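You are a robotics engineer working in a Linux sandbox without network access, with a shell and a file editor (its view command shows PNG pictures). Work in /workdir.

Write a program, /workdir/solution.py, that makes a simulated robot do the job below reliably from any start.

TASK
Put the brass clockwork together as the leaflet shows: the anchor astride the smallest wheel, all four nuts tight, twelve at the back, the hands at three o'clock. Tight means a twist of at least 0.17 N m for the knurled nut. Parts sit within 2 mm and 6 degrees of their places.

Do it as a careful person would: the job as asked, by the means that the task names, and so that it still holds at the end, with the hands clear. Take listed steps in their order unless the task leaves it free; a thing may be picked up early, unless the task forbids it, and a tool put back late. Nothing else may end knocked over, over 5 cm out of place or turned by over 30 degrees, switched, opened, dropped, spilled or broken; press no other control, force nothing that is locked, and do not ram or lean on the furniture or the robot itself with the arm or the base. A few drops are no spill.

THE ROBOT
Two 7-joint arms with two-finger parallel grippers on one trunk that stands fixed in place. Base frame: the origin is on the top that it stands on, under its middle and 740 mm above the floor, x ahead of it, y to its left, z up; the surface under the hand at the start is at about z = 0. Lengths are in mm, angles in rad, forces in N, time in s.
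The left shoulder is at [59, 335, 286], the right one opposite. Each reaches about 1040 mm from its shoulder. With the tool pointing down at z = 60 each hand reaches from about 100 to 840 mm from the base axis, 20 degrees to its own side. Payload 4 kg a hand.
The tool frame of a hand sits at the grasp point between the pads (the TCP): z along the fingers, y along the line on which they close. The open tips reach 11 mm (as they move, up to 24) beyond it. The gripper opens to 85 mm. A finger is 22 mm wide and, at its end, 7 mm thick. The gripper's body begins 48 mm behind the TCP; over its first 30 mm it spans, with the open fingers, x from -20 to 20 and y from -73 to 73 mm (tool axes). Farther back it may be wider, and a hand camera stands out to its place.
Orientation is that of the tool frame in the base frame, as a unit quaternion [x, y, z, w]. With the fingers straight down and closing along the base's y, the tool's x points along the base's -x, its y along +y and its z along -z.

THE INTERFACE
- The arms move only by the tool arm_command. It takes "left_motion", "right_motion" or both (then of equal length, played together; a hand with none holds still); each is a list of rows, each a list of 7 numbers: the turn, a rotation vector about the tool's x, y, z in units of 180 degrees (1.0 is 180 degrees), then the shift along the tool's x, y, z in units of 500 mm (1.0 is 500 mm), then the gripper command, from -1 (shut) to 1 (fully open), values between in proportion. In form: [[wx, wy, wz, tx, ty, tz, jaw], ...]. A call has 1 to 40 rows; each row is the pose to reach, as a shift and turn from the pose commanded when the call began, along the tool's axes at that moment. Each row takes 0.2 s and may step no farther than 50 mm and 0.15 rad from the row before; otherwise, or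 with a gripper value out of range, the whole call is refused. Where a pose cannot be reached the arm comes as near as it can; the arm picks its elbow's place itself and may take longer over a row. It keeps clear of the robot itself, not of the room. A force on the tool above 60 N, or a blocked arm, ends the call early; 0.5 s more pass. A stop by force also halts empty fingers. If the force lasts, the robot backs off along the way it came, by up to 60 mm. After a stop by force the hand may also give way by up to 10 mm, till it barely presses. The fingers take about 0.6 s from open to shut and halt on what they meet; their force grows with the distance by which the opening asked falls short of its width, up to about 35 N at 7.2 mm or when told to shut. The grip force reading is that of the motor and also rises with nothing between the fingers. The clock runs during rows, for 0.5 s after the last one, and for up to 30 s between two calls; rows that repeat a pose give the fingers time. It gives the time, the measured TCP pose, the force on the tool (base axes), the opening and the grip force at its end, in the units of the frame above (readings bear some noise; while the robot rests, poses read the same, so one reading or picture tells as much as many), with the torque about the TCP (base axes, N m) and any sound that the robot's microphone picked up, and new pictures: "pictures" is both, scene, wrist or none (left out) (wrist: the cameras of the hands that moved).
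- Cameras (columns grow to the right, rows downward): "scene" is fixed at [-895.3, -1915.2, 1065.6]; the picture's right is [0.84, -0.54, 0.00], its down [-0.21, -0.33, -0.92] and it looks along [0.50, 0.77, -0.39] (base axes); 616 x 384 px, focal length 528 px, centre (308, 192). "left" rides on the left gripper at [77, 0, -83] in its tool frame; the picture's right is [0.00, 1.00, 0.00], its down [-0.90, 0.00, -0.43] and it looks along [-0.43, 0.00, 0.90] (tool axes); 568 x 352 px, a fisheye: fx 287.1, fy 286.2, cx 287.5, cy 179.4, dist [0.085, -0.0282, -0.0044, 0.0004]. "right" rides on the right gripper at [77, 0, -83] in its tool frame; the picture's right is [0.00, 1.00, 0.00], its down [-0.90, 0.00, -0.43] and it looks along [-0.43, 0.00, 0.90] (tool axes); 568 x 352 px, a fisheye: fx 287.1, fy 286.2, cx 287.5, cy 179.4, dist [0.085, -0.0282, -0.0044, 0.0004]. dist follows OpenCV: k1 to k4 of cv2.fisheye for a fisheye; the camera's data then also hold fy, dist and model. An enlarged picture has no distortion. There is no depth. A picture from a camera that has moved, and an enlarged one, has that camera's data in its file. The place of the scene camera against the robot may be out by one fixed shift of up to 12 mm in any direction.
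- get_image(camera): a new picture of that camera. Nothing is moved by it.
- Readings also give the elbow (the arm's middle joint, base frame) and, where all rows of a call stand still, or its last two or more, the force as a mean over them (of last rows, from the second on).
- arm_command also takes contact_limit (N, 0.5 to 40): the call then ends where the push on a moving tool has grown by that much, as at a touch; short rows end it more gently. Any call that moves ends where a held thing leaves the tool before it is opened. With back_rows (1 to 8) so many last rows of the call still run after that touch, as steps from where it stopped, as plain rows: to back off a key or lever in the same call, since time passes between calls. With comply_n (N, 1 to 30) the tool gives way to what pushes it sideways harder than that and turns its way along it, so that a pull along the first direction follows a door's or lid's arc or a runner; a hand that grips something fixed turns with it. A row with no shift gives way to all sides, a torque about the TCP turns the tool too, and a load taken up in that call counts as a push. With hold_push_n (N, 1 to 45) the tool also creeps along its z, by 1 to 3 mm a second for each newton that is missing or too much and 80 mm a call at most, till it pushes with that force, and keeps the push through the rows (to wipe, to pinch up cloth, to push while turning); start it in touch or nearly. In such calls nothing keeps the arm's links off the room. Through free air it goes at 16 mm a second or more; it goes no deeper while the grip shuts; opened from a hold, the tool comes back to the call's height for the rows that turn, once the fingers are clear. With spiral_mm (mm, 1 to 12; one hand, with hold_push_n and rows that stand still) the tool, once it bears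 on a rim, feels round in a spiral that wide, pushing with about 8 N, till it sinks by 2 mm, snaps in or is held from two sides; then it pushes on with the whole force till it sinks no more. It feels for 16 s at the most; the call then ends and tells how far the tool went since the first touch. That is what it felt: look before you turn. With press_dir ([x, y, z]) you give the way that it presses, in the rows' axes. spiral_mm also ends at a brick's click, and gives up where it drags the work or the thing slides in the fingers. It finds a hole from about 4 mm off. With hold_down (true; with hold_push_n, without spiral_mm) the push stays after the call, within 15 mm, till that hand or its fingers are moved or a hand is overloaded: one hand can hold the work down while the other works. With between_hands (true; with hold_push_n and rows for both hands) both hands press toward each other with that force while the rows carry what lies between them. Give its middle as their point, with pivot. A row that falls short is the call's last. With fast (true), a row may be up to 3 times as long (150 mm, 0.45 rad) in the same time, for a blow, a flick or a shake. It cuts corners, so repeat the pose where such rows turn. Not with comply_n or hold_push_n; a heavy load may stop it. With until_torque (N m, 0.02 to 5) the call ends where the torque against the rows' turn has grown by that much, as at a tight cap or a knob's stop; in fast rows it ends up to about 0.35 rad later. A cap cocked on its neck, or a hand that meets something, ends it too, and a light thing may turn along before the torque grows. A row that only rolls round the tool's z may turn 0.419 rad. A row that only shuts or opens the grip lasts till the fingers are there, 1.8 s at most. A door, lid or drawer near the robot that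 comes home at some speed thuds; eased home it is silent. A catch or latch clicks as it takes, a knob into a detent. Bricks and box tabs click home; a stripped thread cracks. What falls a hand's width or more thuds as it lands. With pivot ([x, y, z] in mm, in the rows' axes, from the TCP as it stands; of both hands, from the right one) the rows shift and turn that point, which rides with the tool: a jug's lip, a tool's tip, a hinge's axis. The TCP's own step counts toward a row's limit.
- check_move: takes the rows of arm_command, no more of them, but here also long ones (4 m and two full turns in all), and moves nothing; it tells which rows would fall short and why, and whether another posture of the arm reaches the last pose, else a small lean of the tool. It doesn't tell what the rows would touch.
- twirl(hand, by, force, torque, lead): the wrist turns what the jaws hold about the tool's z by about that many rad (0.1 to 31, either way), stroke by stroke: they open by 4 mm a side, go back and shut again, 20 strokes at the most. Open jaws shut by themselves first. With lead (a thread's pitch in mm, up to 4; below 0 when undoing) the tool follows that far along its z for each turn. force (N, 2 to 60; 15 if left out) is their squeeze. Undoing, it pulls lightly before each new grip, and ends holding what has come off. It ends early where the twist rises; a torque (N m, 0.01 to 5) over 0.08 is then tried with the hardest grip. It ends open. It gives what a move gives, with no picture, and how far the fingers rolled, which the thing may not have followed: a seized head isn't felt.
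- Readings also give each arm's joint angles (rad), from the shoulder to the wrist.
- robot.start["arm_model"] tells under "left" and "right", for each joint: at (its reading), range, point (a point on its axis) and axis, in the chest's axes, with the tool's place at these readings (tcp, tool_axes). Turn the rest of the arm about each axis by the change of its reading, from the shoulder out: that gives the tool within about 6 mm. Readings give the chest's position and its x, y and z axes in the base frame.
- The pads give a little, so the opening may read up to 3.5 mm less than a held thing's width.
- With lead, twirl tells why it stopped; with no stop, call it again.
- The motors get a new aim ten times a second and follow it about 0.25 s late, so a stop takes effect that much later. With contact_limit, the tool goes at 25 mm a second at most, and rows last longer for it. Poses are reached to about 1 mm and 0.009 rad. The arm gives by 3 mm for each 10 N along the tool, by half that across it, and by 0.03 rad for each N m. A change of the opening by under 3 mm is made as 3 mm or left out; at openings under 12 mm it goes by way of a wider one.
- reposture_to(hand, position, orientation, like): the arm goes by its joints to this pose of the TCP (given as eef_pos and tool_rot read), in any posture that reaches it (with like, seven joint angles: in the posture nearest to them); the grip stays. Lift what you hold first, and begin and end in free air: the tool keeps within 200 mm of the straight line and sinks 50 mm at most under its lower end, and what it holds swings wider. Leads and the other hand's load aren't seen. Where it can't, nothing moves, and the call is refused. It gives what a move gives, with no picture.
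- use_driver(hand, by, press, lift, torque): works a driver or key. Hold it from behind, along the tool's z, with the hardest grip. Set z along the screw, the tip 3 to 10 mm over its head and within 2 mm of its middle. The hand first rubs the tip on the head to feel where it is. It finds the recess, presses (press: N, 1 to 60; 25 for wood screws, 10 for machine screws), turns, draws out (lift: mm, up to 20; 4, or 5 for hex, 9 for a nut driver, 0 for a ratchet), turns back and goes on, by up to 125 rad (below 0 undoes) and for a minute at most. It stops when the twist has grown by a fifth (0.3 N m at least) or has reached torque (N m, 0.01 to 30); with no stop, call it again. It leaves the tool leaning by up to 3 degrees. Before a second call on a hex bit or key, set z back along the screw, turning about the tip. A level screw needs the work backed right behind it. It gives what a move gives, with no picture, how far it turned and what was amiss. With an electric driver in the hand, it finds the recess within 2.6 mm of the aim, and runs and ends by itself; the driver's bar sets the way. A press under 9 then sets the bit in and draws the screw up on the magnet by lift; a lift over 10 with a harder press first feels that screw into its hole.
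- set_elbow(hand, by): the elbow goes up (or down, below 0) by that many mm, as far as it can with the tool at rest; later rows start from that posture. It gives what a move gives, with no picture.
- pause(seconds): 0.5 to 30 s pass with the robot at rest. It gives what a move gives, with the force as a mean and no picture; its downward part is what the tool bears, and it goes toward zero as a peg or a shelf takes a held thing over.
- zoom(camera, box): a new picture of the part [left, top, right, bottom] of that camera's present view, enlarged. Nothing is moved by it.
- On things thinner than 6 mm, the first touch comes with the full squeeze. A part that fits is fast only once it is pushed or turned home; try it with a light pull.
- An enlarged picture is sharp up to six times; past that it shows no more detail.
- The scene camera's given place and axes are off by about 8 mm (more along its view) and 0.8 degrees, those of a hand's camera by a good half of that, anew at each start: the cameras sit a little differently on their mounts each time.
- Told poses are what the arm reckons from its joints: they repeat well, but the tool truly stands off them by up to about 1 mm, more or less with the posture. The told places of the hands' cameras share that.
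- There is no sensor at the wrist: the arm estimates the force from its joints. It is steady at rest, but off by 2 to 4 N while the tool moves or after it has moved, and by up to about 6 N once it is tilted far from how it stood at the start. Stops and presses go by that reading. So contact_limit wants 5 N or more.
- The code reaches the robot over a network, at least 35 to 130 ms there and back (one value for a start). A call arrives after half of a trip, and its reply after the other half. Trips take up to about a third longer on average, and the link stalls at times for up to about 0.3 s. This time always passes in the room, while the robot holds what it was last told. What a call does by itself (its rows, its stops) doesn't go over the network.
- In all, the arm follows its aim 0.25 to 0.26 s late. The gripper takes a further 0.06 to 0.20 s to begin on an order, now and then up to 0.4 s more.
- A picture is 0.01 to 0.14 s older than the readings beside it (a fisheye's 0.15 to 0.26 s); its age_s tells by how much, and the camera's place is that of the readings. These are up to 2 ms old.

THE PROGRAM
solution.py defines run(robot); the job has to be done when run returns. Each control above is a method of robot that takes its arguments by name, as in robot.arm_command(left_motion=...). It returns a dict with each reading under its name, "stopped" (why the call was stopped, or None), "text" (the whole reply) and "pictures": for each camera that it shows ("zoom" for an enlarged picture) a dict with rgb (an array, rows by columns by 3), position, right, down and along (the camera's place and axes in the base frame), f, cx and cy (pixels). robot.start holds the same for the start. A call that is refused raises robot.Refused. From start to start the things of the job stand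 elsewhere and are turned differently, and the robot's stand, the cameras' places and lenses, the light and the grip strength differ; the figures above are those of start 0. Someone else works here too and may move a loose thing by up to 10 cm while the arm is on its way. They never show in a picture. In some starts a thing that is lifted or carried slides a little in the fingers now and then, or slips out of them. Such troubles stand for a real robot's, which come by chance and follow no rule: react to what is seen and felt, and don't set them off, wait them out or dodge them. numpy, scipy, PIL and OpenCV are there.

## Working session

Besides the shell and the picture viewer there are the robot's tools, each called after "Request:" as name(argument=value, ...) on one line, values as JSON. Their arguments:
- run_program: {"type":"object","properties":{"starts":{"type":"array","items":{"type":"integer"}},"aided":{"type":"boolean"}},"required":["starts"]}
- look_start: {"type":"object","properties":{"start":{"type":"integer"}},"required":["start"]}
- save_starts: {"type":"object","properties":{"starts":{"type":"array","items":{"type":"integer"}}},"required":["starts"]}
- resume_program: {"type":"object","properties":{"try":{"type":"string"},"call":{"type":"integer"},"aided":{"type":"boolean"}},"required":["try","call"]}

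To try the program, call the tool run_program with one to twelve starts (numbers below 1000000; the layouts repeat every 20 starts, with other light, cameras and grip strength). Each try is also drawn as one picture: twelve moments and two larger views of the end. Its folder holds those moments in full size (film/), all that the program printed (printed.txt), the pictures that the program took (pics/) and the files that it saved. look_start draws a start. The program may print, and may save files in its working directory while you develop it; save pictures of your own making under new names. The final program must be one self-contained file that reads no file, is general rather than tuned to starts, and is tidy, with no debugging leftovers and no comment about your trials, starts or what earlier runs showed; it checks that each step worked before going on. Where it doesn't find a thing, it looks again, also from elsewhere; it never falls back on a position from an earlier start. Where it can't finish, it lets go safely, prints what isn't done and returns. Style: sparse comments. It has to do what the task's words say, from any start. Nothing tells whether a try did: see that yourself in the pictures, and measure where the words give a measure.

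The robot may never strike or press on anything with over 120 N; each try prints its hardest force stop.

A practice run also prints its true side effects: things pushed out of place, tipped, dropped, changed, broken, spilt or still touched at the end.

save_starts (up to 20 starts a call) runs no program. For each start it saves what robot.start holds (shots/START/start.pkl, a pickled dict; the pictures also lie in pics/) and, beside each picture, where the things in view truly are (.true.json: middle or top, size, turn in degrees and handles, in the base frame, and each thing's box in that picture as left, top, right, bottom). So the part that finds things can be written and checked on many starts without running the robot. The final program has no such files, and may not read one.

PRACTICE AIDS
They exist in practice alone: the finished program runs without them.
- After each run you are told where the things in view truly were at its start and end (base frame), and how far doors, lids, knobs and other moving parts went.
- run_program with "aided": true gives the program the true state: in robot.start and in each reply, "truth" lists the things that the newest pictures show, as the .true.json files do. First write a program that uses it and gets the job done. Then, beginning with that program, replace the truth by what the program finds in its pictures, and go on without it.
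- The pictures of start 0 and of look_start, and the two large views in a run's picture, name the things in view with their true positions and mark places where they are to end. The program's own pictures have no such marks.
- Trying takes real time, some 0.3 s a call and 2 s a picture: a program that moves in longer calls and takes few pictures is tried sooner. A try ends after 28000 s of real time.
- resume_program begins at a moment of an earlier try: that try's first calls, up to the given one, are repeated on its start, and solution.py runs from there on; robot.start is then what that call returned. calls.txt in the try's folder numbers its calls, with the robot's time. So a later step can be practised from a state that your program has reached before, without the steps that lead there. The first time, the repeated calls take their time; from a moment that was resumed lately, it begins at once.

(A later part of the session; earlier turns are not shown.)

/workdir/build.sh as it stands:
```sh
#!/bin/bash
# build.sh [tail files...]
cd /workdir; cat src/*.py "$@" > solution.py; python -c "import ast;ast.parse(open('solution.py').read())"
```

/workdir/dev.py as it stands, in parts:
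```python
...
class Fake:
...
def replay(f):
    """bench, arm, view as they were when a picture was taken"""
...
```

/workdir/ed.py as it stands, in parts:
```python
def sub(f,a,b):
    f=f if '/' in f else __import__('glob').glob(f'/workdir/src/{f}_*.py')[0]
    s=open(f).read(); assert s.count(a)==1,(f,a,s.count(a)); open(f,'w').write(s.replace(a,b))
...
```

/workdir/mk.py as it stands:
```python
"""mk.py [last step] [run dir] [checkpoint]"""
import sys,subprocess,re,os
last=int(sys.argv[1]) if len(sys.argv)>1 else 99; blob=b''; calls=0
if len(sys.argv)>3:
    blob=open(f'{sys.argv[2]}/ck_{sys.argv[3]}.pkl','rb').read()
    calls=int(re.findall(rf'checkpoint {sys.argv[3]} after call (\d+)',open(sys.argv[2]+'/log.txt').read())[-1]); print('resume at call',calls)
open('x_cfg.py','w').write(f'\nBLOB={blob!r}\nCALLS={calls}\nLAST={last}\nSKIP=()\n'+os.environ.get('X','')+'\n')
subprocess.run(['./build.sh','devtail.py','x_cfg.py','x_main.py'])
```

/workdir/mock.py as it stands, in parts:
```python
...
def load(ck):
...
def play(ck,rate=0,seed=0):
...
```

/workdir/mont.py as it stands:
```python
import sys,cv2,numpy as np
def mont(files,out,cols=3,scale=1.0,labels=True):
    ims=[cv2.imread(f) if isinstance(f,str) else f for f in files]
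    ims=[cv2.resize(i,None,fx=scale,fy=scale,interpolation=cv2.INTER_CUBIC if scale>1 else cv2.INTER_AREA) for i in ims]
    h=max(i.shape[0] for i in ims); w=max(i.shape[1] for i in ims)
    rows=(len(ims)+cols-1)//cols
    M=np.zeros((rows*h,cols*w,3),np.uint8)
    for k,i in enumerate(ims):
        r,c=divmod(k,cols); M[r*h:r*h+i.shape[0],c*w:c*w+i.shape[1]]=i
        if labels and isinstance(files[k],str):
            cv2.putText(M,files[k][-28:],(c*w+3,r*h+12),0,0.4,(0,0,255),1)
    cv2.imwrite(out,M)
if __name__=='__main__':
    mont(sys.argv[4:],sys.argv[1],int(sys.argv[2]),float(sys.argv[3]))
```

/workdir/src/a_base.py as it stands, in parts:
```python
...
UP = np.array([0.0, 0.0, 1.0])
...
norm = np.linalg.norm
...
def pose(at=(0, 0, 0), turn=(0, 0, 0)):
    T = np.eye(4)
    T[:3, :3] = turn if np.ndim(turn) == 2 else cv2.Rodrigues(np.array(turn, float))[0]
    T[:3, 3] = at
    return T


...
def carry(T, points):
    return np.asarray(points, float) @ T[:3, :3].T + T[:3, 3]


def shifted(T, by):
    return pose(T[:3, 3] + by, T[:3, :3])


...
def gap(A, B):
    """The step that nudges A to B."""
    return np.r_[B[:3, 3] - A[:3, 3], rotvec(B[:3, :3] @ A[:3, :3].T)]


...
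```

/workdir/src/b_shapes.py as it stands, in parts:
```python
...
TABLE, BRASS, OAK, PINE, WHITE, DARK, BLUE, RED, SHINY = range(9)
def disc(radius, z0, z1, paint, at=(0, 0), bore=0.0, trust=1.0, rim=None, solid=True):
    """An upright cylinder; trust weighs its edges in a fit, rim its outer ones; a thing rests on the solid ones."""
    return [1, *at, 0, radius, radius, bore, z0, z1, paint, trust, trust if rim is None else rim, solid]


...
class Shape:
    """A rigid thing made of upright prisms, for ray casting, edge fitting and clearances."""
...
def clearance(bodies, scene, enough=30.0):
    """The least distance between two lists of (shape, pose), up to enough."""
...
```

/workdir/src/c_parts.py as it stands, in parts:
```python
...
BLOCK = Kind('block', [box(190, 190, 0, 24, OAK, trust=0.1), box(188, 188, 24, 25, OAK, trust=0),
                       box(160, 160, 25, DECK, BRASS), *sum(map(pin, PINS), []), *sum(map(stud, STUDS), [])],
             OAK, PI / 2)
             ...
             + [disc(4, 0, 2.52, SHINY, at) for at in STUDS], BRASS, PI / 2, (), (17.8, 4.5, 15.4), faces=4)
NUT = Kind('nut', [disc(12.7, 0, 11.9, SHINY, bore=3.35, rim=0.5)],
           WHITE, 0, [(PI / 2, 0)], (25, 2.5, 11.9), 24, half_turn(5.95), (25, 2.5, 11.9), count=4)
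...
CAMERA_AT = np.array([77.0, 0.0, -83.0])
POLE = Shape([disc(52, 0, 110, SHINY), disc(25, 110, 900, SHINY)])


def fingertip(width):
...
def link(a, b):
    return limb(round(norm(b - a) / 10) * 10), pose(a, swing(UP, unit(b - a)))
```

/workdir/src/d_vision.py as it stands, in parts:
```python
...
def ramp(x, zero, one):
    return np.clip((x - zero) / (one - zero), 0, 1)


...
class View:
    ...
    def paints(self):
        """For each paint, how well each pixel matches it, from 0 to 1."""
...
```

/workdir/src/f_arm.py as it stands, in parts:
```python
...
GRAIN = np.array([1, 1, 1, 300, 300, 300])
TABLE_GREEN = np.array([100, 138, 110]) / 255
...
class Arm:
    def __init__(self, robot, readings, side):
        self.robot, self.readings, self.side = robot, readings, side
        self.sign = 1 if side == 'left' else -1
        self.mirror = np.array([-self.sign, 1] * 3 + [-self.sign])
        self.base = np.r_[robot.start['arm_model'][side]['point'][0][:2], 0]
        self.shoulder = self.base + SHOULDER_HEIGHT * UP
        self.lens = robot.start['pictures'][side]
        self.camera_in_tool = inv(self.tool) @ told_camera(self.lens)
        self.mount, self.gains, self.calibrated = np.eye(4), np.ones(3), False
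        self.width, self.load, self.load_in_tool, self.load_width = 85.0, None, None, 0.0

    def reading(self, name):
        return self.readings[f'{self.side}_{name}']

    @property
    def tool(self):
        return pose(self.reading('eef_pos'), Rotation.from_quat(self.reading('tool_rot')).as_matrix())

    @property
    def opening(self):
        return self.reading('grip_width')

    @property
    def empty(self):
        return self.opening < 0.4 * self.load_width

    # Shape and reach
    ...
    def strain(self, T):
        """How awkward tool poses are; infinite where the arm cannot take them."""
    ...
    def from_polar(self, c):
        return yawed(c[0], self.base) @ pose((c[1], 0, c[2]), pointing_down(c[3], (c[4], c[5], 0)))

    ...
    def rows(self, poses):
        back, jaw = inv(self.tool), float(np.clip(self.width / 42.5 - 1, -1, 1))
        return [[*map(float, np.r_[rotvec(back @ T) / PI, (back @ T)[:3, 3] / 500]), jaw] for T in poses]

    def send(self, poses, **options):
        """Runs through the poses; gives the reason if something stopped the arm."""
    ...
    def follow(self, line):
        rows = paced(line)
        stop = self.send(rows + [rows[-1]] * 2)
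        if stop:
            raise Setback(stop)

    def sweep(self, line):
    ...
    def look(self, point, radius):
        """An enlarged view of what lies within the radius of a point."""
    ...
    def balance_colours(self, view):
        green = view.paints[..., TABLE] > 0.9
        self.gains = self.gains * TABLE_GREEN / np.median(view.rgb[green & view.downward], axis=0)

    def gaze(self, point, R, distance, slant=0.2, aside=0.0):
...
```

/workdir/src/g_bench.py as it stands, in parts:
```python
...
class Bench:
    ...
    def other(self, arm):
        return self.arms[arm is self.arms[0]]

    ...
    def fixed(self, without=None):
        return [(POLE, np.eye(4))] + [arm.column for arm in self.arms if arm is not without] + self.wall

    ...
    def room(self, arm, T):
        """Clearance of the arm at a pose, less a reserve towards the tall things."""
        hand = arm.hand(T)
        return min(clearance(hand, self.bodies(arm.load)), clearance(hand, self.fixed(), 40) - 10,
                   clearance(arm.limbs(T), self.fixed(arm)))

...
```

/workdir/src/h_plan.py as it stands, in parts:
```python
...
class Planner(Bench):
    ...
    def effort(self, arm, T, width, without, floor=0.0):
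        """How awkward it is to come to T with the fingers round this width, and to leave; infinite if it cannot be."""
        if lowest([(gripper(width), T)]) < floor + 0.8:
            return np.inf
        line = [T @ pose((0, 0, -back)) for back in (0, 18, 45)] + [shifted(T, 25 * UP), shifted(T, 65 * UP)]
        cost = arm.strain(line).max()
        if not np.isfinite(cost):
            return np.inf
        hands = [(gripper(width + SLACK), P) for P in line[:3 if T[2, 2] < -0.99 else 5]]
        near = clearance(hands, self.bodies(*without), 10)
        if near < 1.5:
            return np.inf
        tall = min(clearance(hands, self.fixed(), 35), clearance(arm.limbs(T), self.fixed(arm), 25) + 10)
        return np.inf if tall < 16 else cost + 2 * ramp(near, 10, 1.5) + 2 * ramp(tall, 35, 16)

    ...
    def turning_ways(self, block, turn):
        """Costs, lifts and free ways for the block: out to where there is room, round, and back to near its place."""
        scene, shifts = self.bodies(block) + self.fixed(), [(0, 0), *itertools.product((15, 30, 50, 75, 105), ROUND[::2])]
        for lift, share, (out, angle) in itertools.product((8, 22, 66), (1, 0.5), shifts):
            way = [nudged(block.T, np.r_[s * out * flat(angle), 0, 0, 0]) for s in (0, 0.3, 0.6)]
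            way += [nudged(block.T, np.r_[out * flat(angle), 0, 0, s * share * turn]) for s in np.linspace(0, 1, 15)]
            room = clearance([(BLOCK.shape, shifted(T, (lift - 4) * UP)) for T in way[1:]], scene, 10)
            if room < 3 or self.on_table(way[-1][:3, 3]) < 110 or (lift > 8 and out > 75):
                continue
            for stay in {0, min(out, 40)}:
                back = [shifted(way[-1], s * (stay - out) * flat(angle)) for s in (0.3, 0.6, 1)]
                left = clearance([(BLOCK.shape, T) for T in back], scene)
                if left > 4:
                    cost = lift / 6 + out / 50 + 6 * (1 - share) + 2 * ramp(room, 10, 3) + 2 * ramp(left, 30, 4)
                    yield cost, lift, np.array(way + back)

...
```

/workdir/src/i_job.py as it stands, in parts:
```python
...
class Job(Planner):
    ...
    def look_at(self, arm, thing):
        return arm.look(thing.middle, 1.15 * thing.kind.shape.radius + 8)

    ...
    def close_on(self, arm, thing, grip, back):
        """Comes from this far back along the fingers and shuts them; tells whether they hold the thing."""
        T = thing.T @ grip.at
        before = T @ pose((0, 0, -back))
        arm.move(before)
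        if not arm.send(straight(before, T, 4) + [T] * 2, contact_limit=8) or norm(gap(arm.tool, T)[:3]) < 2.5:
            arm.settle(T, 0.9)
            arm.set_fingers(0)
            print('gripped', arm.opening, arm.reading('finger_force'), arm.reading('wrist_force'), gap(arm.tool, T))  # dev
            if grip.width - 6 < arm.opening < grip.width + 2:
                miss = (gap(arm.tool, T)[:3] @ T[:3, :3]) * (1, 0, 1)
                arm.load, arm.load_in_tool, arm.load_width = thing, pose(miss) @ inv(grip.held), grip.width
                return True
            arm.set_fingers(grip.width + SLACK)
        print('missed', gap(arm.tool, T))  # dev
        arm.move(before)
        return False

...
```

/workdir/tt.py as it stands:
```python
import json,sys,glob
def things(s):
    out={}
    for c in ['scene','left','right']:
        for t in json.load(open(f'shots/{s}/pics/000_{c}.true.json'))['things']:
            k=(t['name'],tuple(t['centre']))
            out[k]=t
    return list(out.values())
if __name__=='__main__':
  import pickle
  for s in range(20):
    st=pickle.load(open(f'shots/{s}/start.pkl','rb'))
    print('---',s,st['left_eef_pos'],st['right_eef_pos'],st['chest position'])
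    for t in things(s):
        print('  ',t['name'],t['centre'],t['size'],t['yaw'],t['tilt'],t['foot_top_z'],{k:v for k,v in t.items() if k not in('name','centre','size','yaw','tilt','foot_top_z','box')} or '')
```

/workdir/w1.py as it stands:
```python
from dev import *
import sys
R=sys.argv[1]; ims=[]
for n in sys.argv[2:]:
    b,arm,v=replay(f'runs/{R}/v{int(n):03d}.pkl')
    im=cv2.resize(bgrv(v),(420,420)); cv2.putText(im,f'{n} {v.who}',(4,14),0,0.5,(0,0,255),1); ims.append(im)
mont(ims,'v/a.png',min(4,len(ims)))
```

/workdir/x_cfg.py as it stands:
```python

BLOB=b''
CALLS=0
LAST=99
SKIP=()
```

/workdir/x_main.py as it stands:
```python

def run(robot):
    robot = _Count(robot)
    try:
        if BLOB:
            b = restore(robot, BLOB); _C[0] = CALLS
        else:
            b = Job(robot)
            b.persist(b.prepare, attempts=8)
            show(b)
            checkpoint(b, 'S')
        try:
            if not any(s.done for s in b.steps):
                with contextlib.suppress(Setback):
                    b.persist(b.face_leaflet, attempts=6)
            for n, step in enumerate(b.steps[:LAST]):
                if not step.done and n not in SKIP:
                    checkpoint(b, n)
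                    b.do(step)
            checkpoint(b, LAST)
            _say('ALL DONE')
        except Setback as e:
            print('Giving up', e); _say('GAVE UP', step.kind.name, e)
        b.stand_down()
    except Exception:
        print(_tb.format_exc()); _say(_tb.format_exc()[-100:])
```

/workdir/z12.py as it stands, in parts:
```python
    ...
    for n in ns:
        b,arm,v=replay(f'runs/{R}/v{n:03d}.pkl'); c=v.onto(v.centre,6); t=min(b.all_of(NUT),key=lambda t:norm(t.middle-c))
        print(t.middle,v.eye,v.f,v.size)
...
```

```bash
cd /workdir; cat > q3.py <<'E'
from dev import *
import re
res=pickle.load(open('runs/025_start0/probe.pkl','rb'))
b=Job(Fake(0)); L,R=b.arms
S=np.array([10,-20,-50,-80,-110,-140,-180])
def prof(T,arm):
    P=carry(T,np.outer(S,UP)); q=P-arm.base
    return np.hypot(norm(q[:,:2],axis=1),np.maximum(0,q[:,2]-286))
ok=[];bad=[]
for which,line,cl,text,r in res:
    if which==0: continue
    arm=[0,L,R][which]
    m=re.search(r'short: row (\d+)',text)
    k=int(m[1])-13 if m else len(line)
    if k<0: continue
    ok+=[prof(T,arm) for T in line[:k]]
    if m and ('body' in text or 'other' in text): bad.append(np.r_[which,line[k][2,3],cl[k],prof(line[k],arm)])
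print('ok min',np.min(ok,0)); print(np.array(sorted(map(tuple,bad))).round().astype(int))
print('real')
for s,side,c in ((87,1,[1.47,592.28,114.3,-2.28,0.33,0.14]),(87,1,[1.47,592.48,95.6,-2.28,0.34,0.14]),(75,1,[1.41,603.71,133.,-1.89,0.09,0.17]),(63,0,[-1.42,668.95,82.,1.6,-0.15,0]),(63,0,[-1.42,655.38,95.2,1.73,-0.16,-0.02]),(63,0,[-1.43,662.66,137.9,1.47,-0.23,-0.16]),(63,0,[-1.43,695.81,56.8,1.21,-0.14,0.05])):
    b=Job(Fake(s)); arm=b.arms[side]; print(s,prof(arm.from_polar(c),b.other(arm)).round(), b.other(arm).base, arm.base)
E
python q3.py
```

```text
ok min [ 65.8   72.7   81.1   96.8  105.96 104.28 104.5 ]
[[  1  20   8  83  99 117 135 154 172 198]
 [  1  20  17  96 109 124 139 155 171 193]
 [  1 100  19  94 112 131 149 168 187 212]
 [  1 160   2  88 100 112 125 138 151 172]
 [  1 160   5  79  95 111 127 143 159 183]
 [  1 160   6  79  94 108 123 138 153 175]
 [  1 160   8 105 114 123 133 142 152 170]
 [  1 160   8 105 114 122 131 140 149 167]
 [  1 160  13  98 105 114 124 135 147 166]
 [  1 160  14 105 114 124 136 148 160 180]
 [  1 160  15 101 111 121 132 143 154 173]
 [  1 250   0  91  95 100 112 130 152 185]
 [  1 250   0  97  95  94 102 116 136 168]
 [  1 250   1  95  99 105 117 135 157 189]
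 [  1 250   1 101 109 118 131 150 172 204]
 [  1 250   2  79  83  89 102 121 144 178]
 [  1 250   3  92 104 116 133 154 177 211]
 [  1 250   4 134 129 126 128 138 152 178]
 [  1 250   5 102 109 117 130 148 170 202]
 [  1 250   6 110 116 124 137 154 175 206]
 [  1 250   6 114 119 125 136 152 172 203]
 [  1 250   6 124 124 126 133 146 164 192]
 [  2  20   2 124 124 123 123 123 123 123]
 [  2  60   1 220 208 196 185 173 161 146]
 [  2  60   5 128 127 127 126 125 124 123]
 [  2  60   6 124 124 124 124 124 125 125]
 [  2 100   1 115 118 121 124 127 130 133]
 [  2 100   5 119 121 123 126 128 131 135]
 [  2 100  13  92 104 115 127 138 150 165]
 [  2 160   1 122 128 135 142 148 155 171]
 [  2 160   2 125 121 117 112 108 104 111]
 [  2 160   2 126 132 139 146 152 159 175]
 [  2 160   4 152 152 152 152 152 152 161]
 [  2 160   5 152 152 152 152 152 153 161]
 [  2 160   5 116 117 118 119 122 125 137]
 [  2 160   5 161 159 157 155 153 152 158]
 [  2 160   5 119 122 125 128 131 134 147]
 [  2 160   6 161 159 157 155 153 152 158]
 [  2 160   6 174 168 163 157 152 147 148]
 [  2 160   7 143 146 149 152 155 159 171]
 [  2 160  10  87 103 118 134 150 166 189]
 [  2 250   4 146 139 133 132 137 149 172]
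 [  2 250   7 159 149 139 134 136 144 163]
 [  2 250  13 114 120 127 139 156 176 207]
 [  2 250  16 136 135 135 141 152 168 195]
 [  2 250  17 117 125 134 147 165 186 217]]
real
87 [ 91.  95. 101. 107. 113. 120. 131.] [ 60. 330.   0.] [  60. -330.    0.]
87 [ 91.  95. 101. 107. 114. 122. 132.] [ 60. 330.   0.] [  60. -330.    0.]
75 [116. 116. 117. 118. 119. 121. 125.] [ 60. 330.   0.] [  60. -330.    0.]
63 [ 99. 103. 108. 112. 117. 121. 127.] [  60. -330.    0.] [ 60. 330.   0.]
63 [ 98. 102. 107. 112. 117. 121. 128.] [  60. -330.    0.] [ 60. 330.   0.]
63 [ 91.  97. 104. 111. 118. 125. 137.] [  60. -330.    0.] [ 60. 330.   0.]
63 [100. 105. 109. 114. 118. 123. 128.] [  60. -330.    0.] [ 60. 330.   0.]
```

```bash
cd /workdir; cat ed.py; python - <<'E'
from ed import *
sub('c','disc(12.7, 0, 11.9','disc(12.4, 0, 11.9')
sub('c',"POLE = Shape([disc(52, 0, 110, SHINY), disc(25, 110, 900, SHINY)])","POLE = Shape([disc(52, 0, 110, SHINY), disc(25, 110, 900, SHINY)])\nCOLUMN = Shape([disc(54, 0, 335, SHINY)])\nSHOULDER = Shape([disc(68, 175, 335, SHINY)])")
sub('f','''    @property
    def column(self):
        return link(self.base, self.shoulder)

''','')
sub('g',"[arm.column for arm in self.arms if arm is not without] + self.wall","[(COLUMN, pose(arm.base)) for arm in self.arms if arm is not without] + self.wall\n\n    def tall(self, arm):\n        \"\"\"What this arm's hand has to keep well clear of.\"\"\"\n        return self.fixed() + [(SHOULDER, pose(self.other(arm).base))]")
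sub('g',"clearance(hand, self.fixed(), 40) - 10","clearance(hand, self.tall(arm), 40) - 10")
sub('h',"tall = min(clearance(hands, self.fixed(), 35)","tall = min(clearance(hands, self.tall(arm), 35)")
sub('h',"        cost = arm.strain(line).max()\n","        cost = arm.strain(line).max() + 2 * sum(norm(gap(T, P) * GRAIN) < 100 for P in arm.mishaps)\n")
sub('f',"self.width, self.load, self.load_in_tool, self.load_width = 85.0, None, None, 0.0\n","self.width, self.load, self.load_in_tool, self.load_width = 85.0, None, None, 0.0\n        self.mishaps = []\n")
sub('f','''        stop = self.send(rows + [rows[-1]] * 2)
        if stop:
''','''        stop = self.send(rows + [rows[-1]] * 2)
        if stop:
            self.mishaps.append(line[-1])
''')
sub('i',"        print('missed', gap(arm.tool, T))  # dev\n","        print('missed', gap(arm.tool, T))  # dev\n        arm.mishaps.append(T)\n")
sub('i',"arm.look(thing.middle, 1.15 * thing.kind.shape.radius + 8)","arm.look(thing.middle, max(45, 1.15 * thing.kind.shape.radius + 8))")
sub('h',"clearance([(BLOCK.shape, shifted(T, (lift - 4) * UP)) for T in way[1:]], scene, 10)","clearance([(BLOCK.shape, shifted(T, (lift + z) * UP)) for T in way[1:] for z in (-4, 8)], scene, 12)")
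sub('h',"2 * ramp(room, 10, 3)","4 * ramp(room, 12, 3)")
E
grep -n column src/*.py; mkdir -p cks; for s in 60 61 63 64 69 75 78 79 87 91 92 96; do mkdir -p cks/start$s; cp runs/024_start$s/ck_S.pkl cks/start$s/; done; ls cks; nproc; ./mk_all cks/start87 cks/start60 cks/start75 cks/start63 cks/start91 cks/start92 cks/start96 cks/start62; grep -h turn: /tmp/m_start87.txt
```

```text
def sub(f,a,b):
    f=f if '/' in f else __import__('glob').glob(f'/workdir/src/{f}_*.py')[0]
    s=open(f).read(); assert s.count(a)==1,(f,a,s.count(a)); open(f,'w').write(s.replace(a,b))
def between(f,a,b,new):
    f=__import__('glob').glob(f'/workdir/src/{f}_*.py')[0]
    s=open(f).read(); assert s.count(a)==1,(f,a); i=s.index(a); j=s.index(b,i+1) if b else len(s); open(f,'w').write(s[:i]+new+s[j:])
start60
start61
start62
start63
start64
start65
start66
start67
start68
start69
start70
start71
start73
start74
start75
start76
start78
start79
start87
start91
start92
start96
2
## cks/start60/ck_S.pkl done cpu 30 sim 575 relays 2
## cks/start62/ck_S.pkl done cpu 39 sim 619 relays 1
## cks/start63/ck_S.pkl done cpu 28 sim 547 relays 2
## cks/start75/ck_S.pkl done cpu 46 sim 662 relays 5
## cks/start87/ck_S.pkl done cpu 53 sim 708 relays 3
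    == 4 tipped at 0.90
## cks/start91/ck_S.pkl done cpu 41 sim 666 relays 3
## cks/start92/ck_S.pkl done cpu 26 sim 535 relays 2
## cks/start96/ck_S.pkl TIMEOUT
```

```bash
cd /workdir; cat > q4.py <<'E'
import mock,sys,time
from mock import *
def quiet2(*a): sys.stdout.write('%.0f '%(time.time()-t0)+' '.join(map(str,a))[:150]+'\n'); sys.stdout.flush()
t0=time.time(); dev.print=quiet2; mock.quiet=quiet2
b,end,t=play(sys.argv[1]); sys.stdout.write(end+'\n')
E
(timeout 100 python q4.py cks/start96/ck_S.pkl > /tmp/a.txt &  timeout 100 python q4.py cks/start87/ck_S.pkl | grep -E 'turn|Setb' ; wait); grep -v -E 'gripped|confirm|grip:' /tmp/a.txt | tail -30; sed -n '1,/checkpoint S/p' runs/024_start96/log.txt | tail -22 | cut -c1-100; python - <<'E'
import tt
for t in tt.things(16): print(t['name'],t['centre'],t['yaw'],t['tilt'])
E
```

```text
5 turn: right pins 4 lift 8 [-12.99  -7.5 ] [-12.99  -7.5    0.     0.     0.     0.76]
9 turn: left pins 4 lift 66 [30.  0.] [30.    0.    0.    0.    0.    0.76]
 221.8   350    [v021 survey right]
 240.5   371    [v022 survey left]
 247.3   382    [v023 survey left]
 250.5   386    [v024 survey left]
 259.8   394    [v025 survey left]
 263.5   397    [v026 survey right]
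 270.4   405    [v027 survey right]
 270.4   409   block         [ 235.1 -298.6   45.5] yaw 172 tilt 0 score 1.00
 270.4   409   pillar        [ 324.4 -656.2   25.5] yaw -0 tilt 0 score 0.83
 270.4   409   pillar        [ 239.9 -527.4   25.5] yaw -0 tilt 0 score 0.74
 270.4   409   escape wheel  [ 103.5 -107.4   25. ] yaw -1 tilt 0 score 0.76
 270.4   409   anchor        [209.6  68.5  33. ] yaw -56 tilt 0 score 0.71
 270.4   409   great wheel   [343.6 -68.8  33.2] yaw 35 tilt 1 score 0.71
 270.4   409   front plate   [ 460.5 -555.    26.2] yaw 10 tilt 2 score 0.63
 270.4   409   hour hand     [ 484.8 -138.8    5. ] yaw -14 tilt 0 score 0.69
 270.4   409   pillar        [ 500.3 -476.8    8.3] yaw -172 tilt 93 score 0.63
 270.4   409   centre wheel  [323.8 109.6  24.7] yaw 5 tilt 0 score 0.69
 270.4   409   pillar        [260.6 -39.5  25.5] yaw 0 tilt 0 score 0.41
 270.4   409   tray          [297.8 -16.1  13.6] yaw 4 tilt 0 score 1.00
 270.4   409   minute hand   [465.2 -81.5   5. ] yaw -85 tilt 0 score 0.74
 270.4   409   third wheel   [244.6 -54.4  32.2] yaw 5 tilt 0 score 0.52
 270.4   409 == checkpoint S after call 74
movement block [235.0, -300.0, 46.0] 172.0 0
great wheel [345.0, -67.0, 33.0] -86.0 0
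centre wheel [326.0, 110.0, 25.0] -175.0 0
third wheel [248.0, -53.0, 33.0] -174.0 0
escape wheel [103.0, -107.0, 25.0] 0.0 0
anchor [209.0, 69.0, 33.0] -55.0 0
pillar [89.0, -504.0, 26.0] -148.0 0
pillar [240.0, -529.0, 26.0] -161.0 0
pillar [324.0, -658.0, 26.0] -62.0 0
pillar [60.0, -614.0, 26.0] -11.0 0
front plate [460.0, -556.0, 26.0] 100.0 4
clock face [463.0, -277.0, 7.0] -104.0 0
hour hand [486.0, -138.0, 5.0] -13.0 0
minute hand [469.0, -80.0, 5.0] -85.0 0
knurled nut [401.0, -423.0, 6.0] -56.0 0
knurled nut [278.0, -457.0, 6.0] -102.0 0Traceback (most recent call last):
  File "/workdir/q4.py", line 5, in <module>
    b,end,t=play(sys.argv[1]); sys.stdout.write(end+'\n')
            ~~~~^^^^^^^^^^^^^
  File "/workdir/mock.py", line 84, in play
    b=load(ck); b.rate=rate; b.rnd=np.random.default_rng(seed); LOG.clear(); t0=time.time(); end='done'; step=None
  File "/workdir/mock.py", line 74, in load
    t=[t for t in tt.things(n%20) if t['name']==k.name][0]; T=yawed(np.radians(t['yaw']))
      ~~~~~~~~~~~~~~~~~~~~~~~~~~~~~~~~~~~~~~~~~~~~~~~~~^^^
IndexError: list index out of range
```

```bash
cd /workdir; sed -n '1,/checkpoint S/p' runs/024_start96/log.txt | head -42 | cut -c1-110; python w1.py 024_start96 1 2 18 19 20 21 22 23 24 25 26 27
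```

```text
   0.0     2    [v001 get_bearings left]
   0.0     4    [v002 get_bearings right]
   0.0     6    [v003 get_bearings left]
   0.0     7    [v004 get_bearings right]
  17.0    22    [v005 calibrate left]
  17.0    24 calibrate left share 0.81 [   1.59    2.66    0.17    3.83    3.79 1568.89]
  31.3    34    [v006 calibrate left]
  31.3    35 calibrate left share 0.87 [ 0.71 -1.4   1.41 -2.36  0.98  1.16]
  46.3    47    [v007 calibrate left]
  46.3    47 calibrate left share 0.88 [ 2.6  -0.39  0.14 -0.55 -0.6  -0.99]
  59.4    59    [v008 calibrate left]
  59.4    60 calibrate left share 0.81 [-0.01 -0.73 -0.21  1.77  0.39 -1.37]
  74.2    73    [v009 calibrate left]
  74.2    74 calibrate left share 0.87 [0.43 0.22 0.17 0.95 0.18 0.23]
  90.0    87    [v010 calibrate left]
  90.0    88 calibrate left share 0.81 [ 0.01 -0.01  0.   -0.87 -0.01  0.12]
  90.0    88 left [ 0.03  3.84  2.12 -4.55  2.33  1.5 ] 1.4003292109500414
  97.3    94    [v011 calibrate right]
  97.3    96 calibrate right share 0.91 [ 0.14  1.77 -3.17 -6.62  3.32  5.18]
 108.7   106    [v012 calibrate right]
 108.7   108 calibrate right share 0.87 [-1.73 -0.81 -0.18 -1.72  4.06 -1.96]
 114.8   112    [v013 calibrate right]
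 114.8   114 calibrate right share 0.79 [-0.04  0.22  0.21 -5.29 -3.75  1.65]
 118.4   117    [v014 calibrate right]
 118.4   119 calibrate right share 0.93 [-0.28  0.6  -0.4   0.37  2.56 -0.76]
 125.3   124    [v015 calibrate right]
 125.3   125 calibrate right share 0.89 [ 0.08  0.31 -0.25  0.67  0.08  0.18]
 128.9   129    [v016 calibrate right]
 128.9   131 calibrate right share 0.82 [ 0.47  0.85  0.21  1.68 -2.44  0.27]
 128.9   131 right [ 0.13 -1.53 -3.08 -8.   -0.19 -0.49] 1.6322272693181101
 135.4   137    [v017 survey right]
 164.4   224    [v018 survey left]
 185.1   260    [v019 survey right]
 200.4   307    [v020 survey right]
 221.8   350    [v021 survey right]
 240.5   371    [v022 survey left]
 247.3   382    [v023 survey left]
 250.5   386    [v024 survey left]
 259.8   394    [v025 survey left]
 263.5   397    [v026 survey right]
 270.4   405    [v027 survey right]
 270.4   409   block         [ 235.1 -298.6   45.5] yaw 172 tilt 0 score 1.00
```

View /workdir/v/a.png

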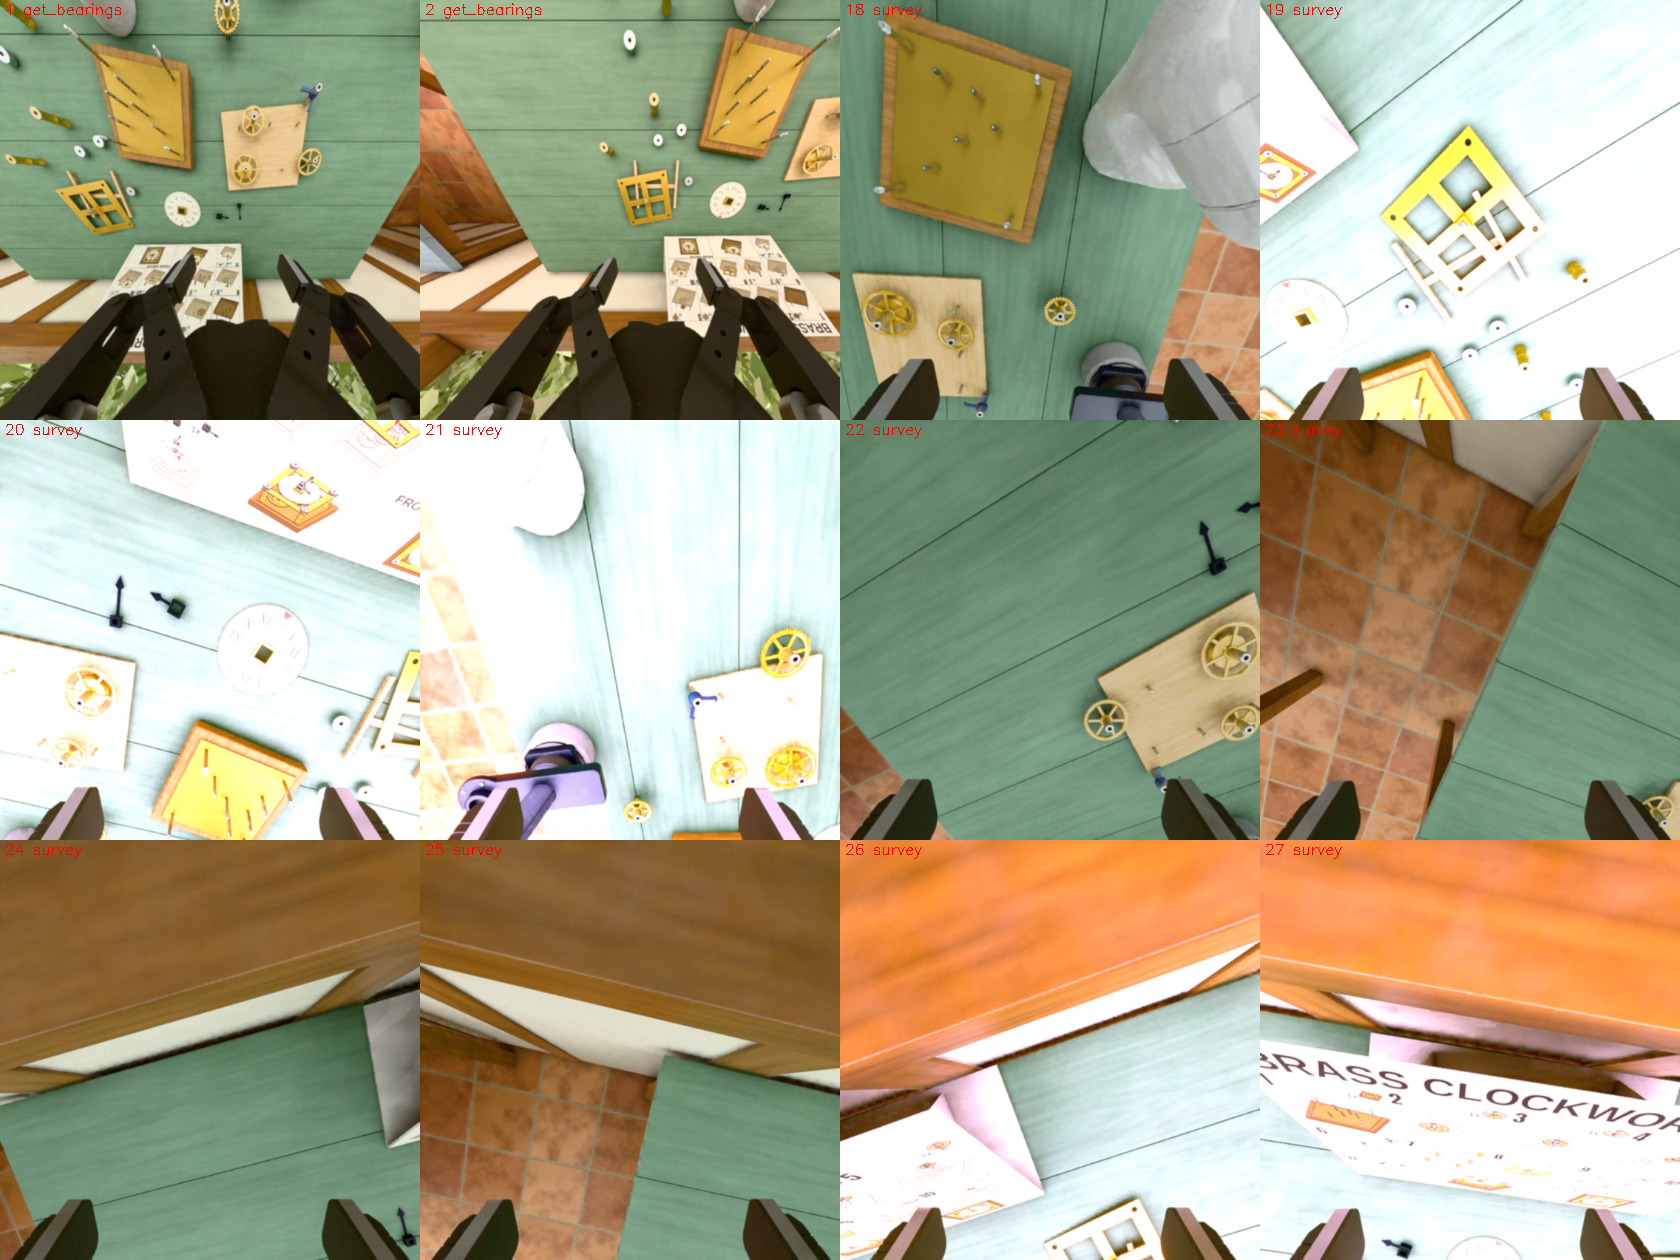

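```bash
cd /workdir; cat > q5.py <<'E'
from dev import *
for R in sorted(glob.glob('runs/02[34]_*')):
    out=[]
    for n in (1,2):
        b,arm,v=replay(f'{R}/v{n:03d}.pkl')
        hue,sat,val=cv2.split(cv2.cvtColor(v.rgb,cv2.COLOR_RGB2HSV)); d=v.downward
        g0=(v.paints[...,TABLE]>0.9)&d
        g1=(hue>70)&(hue<190)&(sat>0.1)&(val>0.2)&d
        out.append('n %.2f %.2f hsv %3.0f %.2f %.2f g0 %s g1 %s'%(g0.sum()/d.sum(),g1.sum()/d.sum(),np.median(hue[g1]),np.median(sat[g1]),np.median(val[g1]),TABLE_GREEN/np.median(v.rgb[g0],axis=0),TABLE_GREEN/np.median(v.rgb[g1],axis=0)))
    print(R[-2:],' | '.join(out))
E
python q5.py
```

```text
62 n 0.47 0.48 hsv 140 0.35 0.40 g0 [1.51 1.35 1.41] g1 [1.51 1.35 1.41] | n 0.53 0.57 hsv 133 0.30 0.50 g0 [1.11 1.07 1.11] g1 [1.1  1.09 1.11]
65 n 0.64 0.66 hsv 149 0.28 0.72 g0 [0.75 0.75 0.69] g1 [0.75 0.75 0.69] | n 0.70 0.72 hsv 132 0.23 0.56 g0 [0.91 0.97 0.94] g1 [0.91 0.97 0.95]
66 n 0.55 0.61 hsv 111 0.28 0.55 g0 [0.94 0.99 1.1 ] g1 [0.94 0.99 1.1 ] | n 0.58 0.60 hsv 124 0.25 0.46 g0 [1.14 1.18 1.23] g1 [1.14 1.18 1.23]
67 n 0.61 0.63 hsv 139 0.27 0.60 g0 [0.9  0.9  0.88] g1 [0.9  0.9  0.89] | n 0.65 0.66 hsv 147 0.28 0.49 g0 [1.1  1.09 1.03] g1 [1.1  1.1  1.03]
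68 n 0.66 0.69 hsv 143 0.29 0.57 g0 [0.96 0.94 0.91] g1 [0.96 0.94 0.92] | n 0.64 0.66 hsv 134 0.25 0.57 g0 [0.91 0.94 0.93] g1 [0.91 0.95 0.93]
70 n 0.69 0.72 hsv 133 0.25 0.52 g0 [1.01 1.03 1.03] g1 [1.01 1.04 1.03] | n 0.67 0.69 hsv 125 0.24 0.46 g0 [1.13 1.19 1.21] g1 [1.13 1.19 1.21]
71 n 0.60 0.62 hsv 138 0.27 0.49 g0 [1.08 1.09 1.07] g1 [1.08 1.1  1.07] | n 0.70 0.71 hsv 144 0.25 0.50 g0 [1.05 1.08 1.02] g1 [1.05 1.09 1.02]
72 n 0.47 0.49 hsv 120 0.25 0.53 g0 [0.98 1.01 1.08] g1 [0.98 1.02 1.08] | n 0.59 0.62 hsv 120 0.24 0.51 g0 [1.   1.06 1.1 ] g1 [1.01 1.06 1.11]
73 n 0.71 0.74 hsv 135 0.28 0.54 g0 [1.01 1.   1.01] g1 [1.01 1.   1.01] | n 0.63 0.73 hsv 110 0.26 0.53 g0 [0.94 1.01 1.08] g1 [0.94 1.02 1.09]
74 n 0.70 0.72 hsv 130 0.26 0.53 g0 [0.99 1.01 1.03] g1 [1.   1.02 1.03] | n 0.67 0.69 hsv 132 0.26 0.56 g0 [0.95 0.96 0.97] g1 [0.95 0.96 0.97]
76 n 0.57 0.60 hsv 119 0.24 0.67 g0 [0.76 0.8  0.84] g1 [0.76 0.8  0.84] | n 0.69 0.72 hsv 124 0.23 0.59 g0 [0.85 0.91 0.92] g1 [0.85 0.91 0.92]
77 n 0.50 0.51 hsv 138 0.24 0.65 g0 [0.81 0.84 0.81] g1 [0.81 0.84 0.81] | n 0.58 0.60 hsv 142 0.26 0.63 g0 [0.84 0.85 0.82] g1 [0.84 0.86 0.82]
60 n 0.72 0.78 hsv 150 0.31 0.58 g0 [0.98 0.94 0.88] g1 [0.98 0.94 0.88] | n 0.70 0.72 hsv 140 0.27 0.57 g0 [0.94 0.95 0.93] g1 [0.95 0.96 0.93]
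61 n 0.57 0.61 hsv 122 0.22 0.54 g0 [0.93 1.   1.01] g1 [0.93 1.01 1.02] | n 0.67 0.69 hsv 130 0.23 0.58 g0 [0.89 0.94 0.93] g1 [0.89 0.94 0.93]
63 n 0.64 0.66 hsv 126 0.25 0.50 g0 [1.05 1.09 1.11] g1 [1.05 1.09 1.12] | n 0.68 0.70 hsv 126 0.24 0.55 g0 [0.94 0.99 1.  ] g1 [0.94 0.99 1.  ]
64 n 0.73 0.77 hsv 153 0.34 0.47 g0 [1.26 1.15 1.08] g1 [1.26 1.15 1.08] | n 0.70 0.71 hsv 149 0.33 0.46 g0 [1.25 1.16 1.1 ] g1 [1.25 1.16 1.11]
69 n 0.51 0.54 hsv 152 0.30 0.56 g0 [1.   0.96 0.9 ] g1 [0.99 0.96 0.9 ] | n 0.52 0.54 hsv 144 0.27 0.56 g0 [0.95 0.96 0.91] g1 [0.95 0.96 0.92]
75 n 0.65 0.67 hsv 143 0.27 0.51 g0 [1.06 1.07 1.02] g1 [1.06 1.07 1.02] | n 0.61 0.63 hsv 146 0.28 0.53 g0 [1.02 1.01 0.96] g1 [1.02 1.01 0.96]
78 n 0.45 0.47 hsv 124 0.26 0.52 g0 [1.01 1.03 1.09] g1 [1.01 1.03 1.09] | n 0.56 0.59 hsv 124 0.25 0.51 g0 [1.02 1.06 1.1 ] g1 [1.03 1.07 1.11]
79 n 0.64 0.66 hsv 122 0.24 0.41 g0 [1.27 1.33 1.37] g1 [1.27 1.33 1.38] | n 0.71 0.73 hsv 138 0.30 0.43 g0 [1.3  1.26 1.26] g1 [1.3  1.26 1.27]
87 n 0.55 0.57 hsv 148 0.27 0.56 g0 [0.95 0.96 0.89] g1 [0.95 0.96 0.9 ] | n 0.64 0.66 hsv 153 0.31 0.71 g0 [0.8  0.76 0.7 ] g1 [0.8  0.76 0.7 ]
91 n 0.66 0.70 hsv 124 0.26 0.47 g0 [1.13 1.16 1.21] g1 [1.13 1.16 1.22] | n 0.64 0.66 hsv 120 0.25 0.61 g0 [0.85 0.88 0.93] g1 [0.85 0.88 0.93]
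92 n 0.46 0.48 hsv 138 0.30 0.57 g0 [0.98 0.96 0.96] g1 [0.98 0.96 0.96] | n 0.64 0.66 hsv 137 0.28 0.52 g0 [1.04 1.03 1.03] g1 [1.04 1.03 1.03]
96 n 0.65 0.69 hsv 118 0.25 0.57 g0 [0.91 0.95 1.01] g1 [0.91 0.95 1.01] | n 0.00 0.66 hsv 101 0.25 0.60 g0 [2.05 1.86 2.57] g1 [0.79 0.9  0.96]
```

```bash
cd /workdir; python - <<'E'
from ed import *
sub('f','''        green = view.paints[..., TABLE] > 0.9
        self.gains = self.gains * TABLE_GREEN / np.median(view.rgb[green & view.downward], axis=0)
''','''        hue, sat, val = cv2.split(cv2.cvtColor(view.rgb, cv2.COLOR_RGB2HSV))
        green = (hue > 68) & (hue < 190) & (sat > 0.1) & (val > 0.18) & view.downward
        if green.mean() > 0.05:
            self.gains = self.gains * TABLE_GREEN / np.median(view.rgb[green], axis=0)
''')
E
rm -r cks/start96
X="TIME_LIMIT=3000" python mk.py 99 runs/024_start60 10; cat runs/024_start60/calls.txt | wc -l
```

```text
resume at call 346
539
```

Request:
resume_program(try="024_start60", call=346)

```text
start 60: the program ran to its end; ended at 1766 s after 217 calls; force stops 0; side effects: none; picture: runs/026_start60/film.png
truly, at the start (base frame, mm): movement block middle [331.0, -4.0, 46.0], turned -91.0 degrees; great wheel middle [406.0, 210.0, 33.0], turned 145.0 degrees; centre wheel middle [384.0, 341.0, 33.0], turned -122.0 degrees; third wheel middle [248.0, 155.0, 20.0], turned -113.0 degrees; escape wheel middle [285.0, 252.0, 33.0], turned 20.0 degrees; anchor middle [52.0, 236.0, 25.0], turned -143.0 degrees; pillar middle [149.0, -53.0, 26.0], turned -173.0 degrees; pillar middle [120.0, -379.0, 26.0], turned 42.0 degrees; pillar middle [249.0, -262.0, 26.0], turned 98.0 degrees; pillar middle [341.0, -153.0, 26.0], turned 146.0 degrees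; front plate middle [475.0, -246.0, 27.0], turned -80.0 degrees; clock face middle [507.0, 36.0, 7.0], turned -91.0 degrees; hour hand middle [536.0, 142.0, 5.0], turned 94.0 degrees; minute hand middle [520.0, 263.0, 5.0], turned -69.0 degrees; knurled nut middle [93.0, -26.0, 6.0], turned -23.0 degrees; knurled nut middle [90.0, -119.0, 6.0], turned 59.0 degrees
truly, at the end (base frame, mm): movement block middle [330.0, -4.0, 46.0], turned -91.0 degrees; great wheel middle [296.0, 25.0, 53.0], turned 134.0 degrees; centre wheel middle [331.0, -4.0, 53.0], turned -166.0 degrees; third wheel middle [350.0, -37.0, 53.0], turned -106.0 degrees; escape wheel middle [373.0, -14.0, 53.0], turned -46.0 degrees; anchor middle [380.0, 15.0, 53.0], turned -100.0 degrees; pillar middle [397.0, 61.0, 54.0], turned 171.0 degrees; pillar middle [263.0, -68.0, 54.0], turned 131.0 degrees; pillar middle [265.0, 63.0, 54.0], turned 126.0 degrees; pillar middle [395.0, -70.0, 54.0], turned 97.0 degrees; front plate middle [330.0, -4.0, 97.0], turned -91.0 degrees; clock face middle [330.0, -3.0, 88.0], turned -91.0 degrees; hour hand middle [329.0, -18.0, 100.0], turned -180.0 degrees; minute hand middle [353.0, -4.0, 109.0], turned -91.0 degrees; knurled nut middle [397.0, 61.0, 88.0], turned -33.0 degrees; knurled nut middle [263.0, -69.0, 88.0], turned 55.0 degrees
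ALL DONE
```

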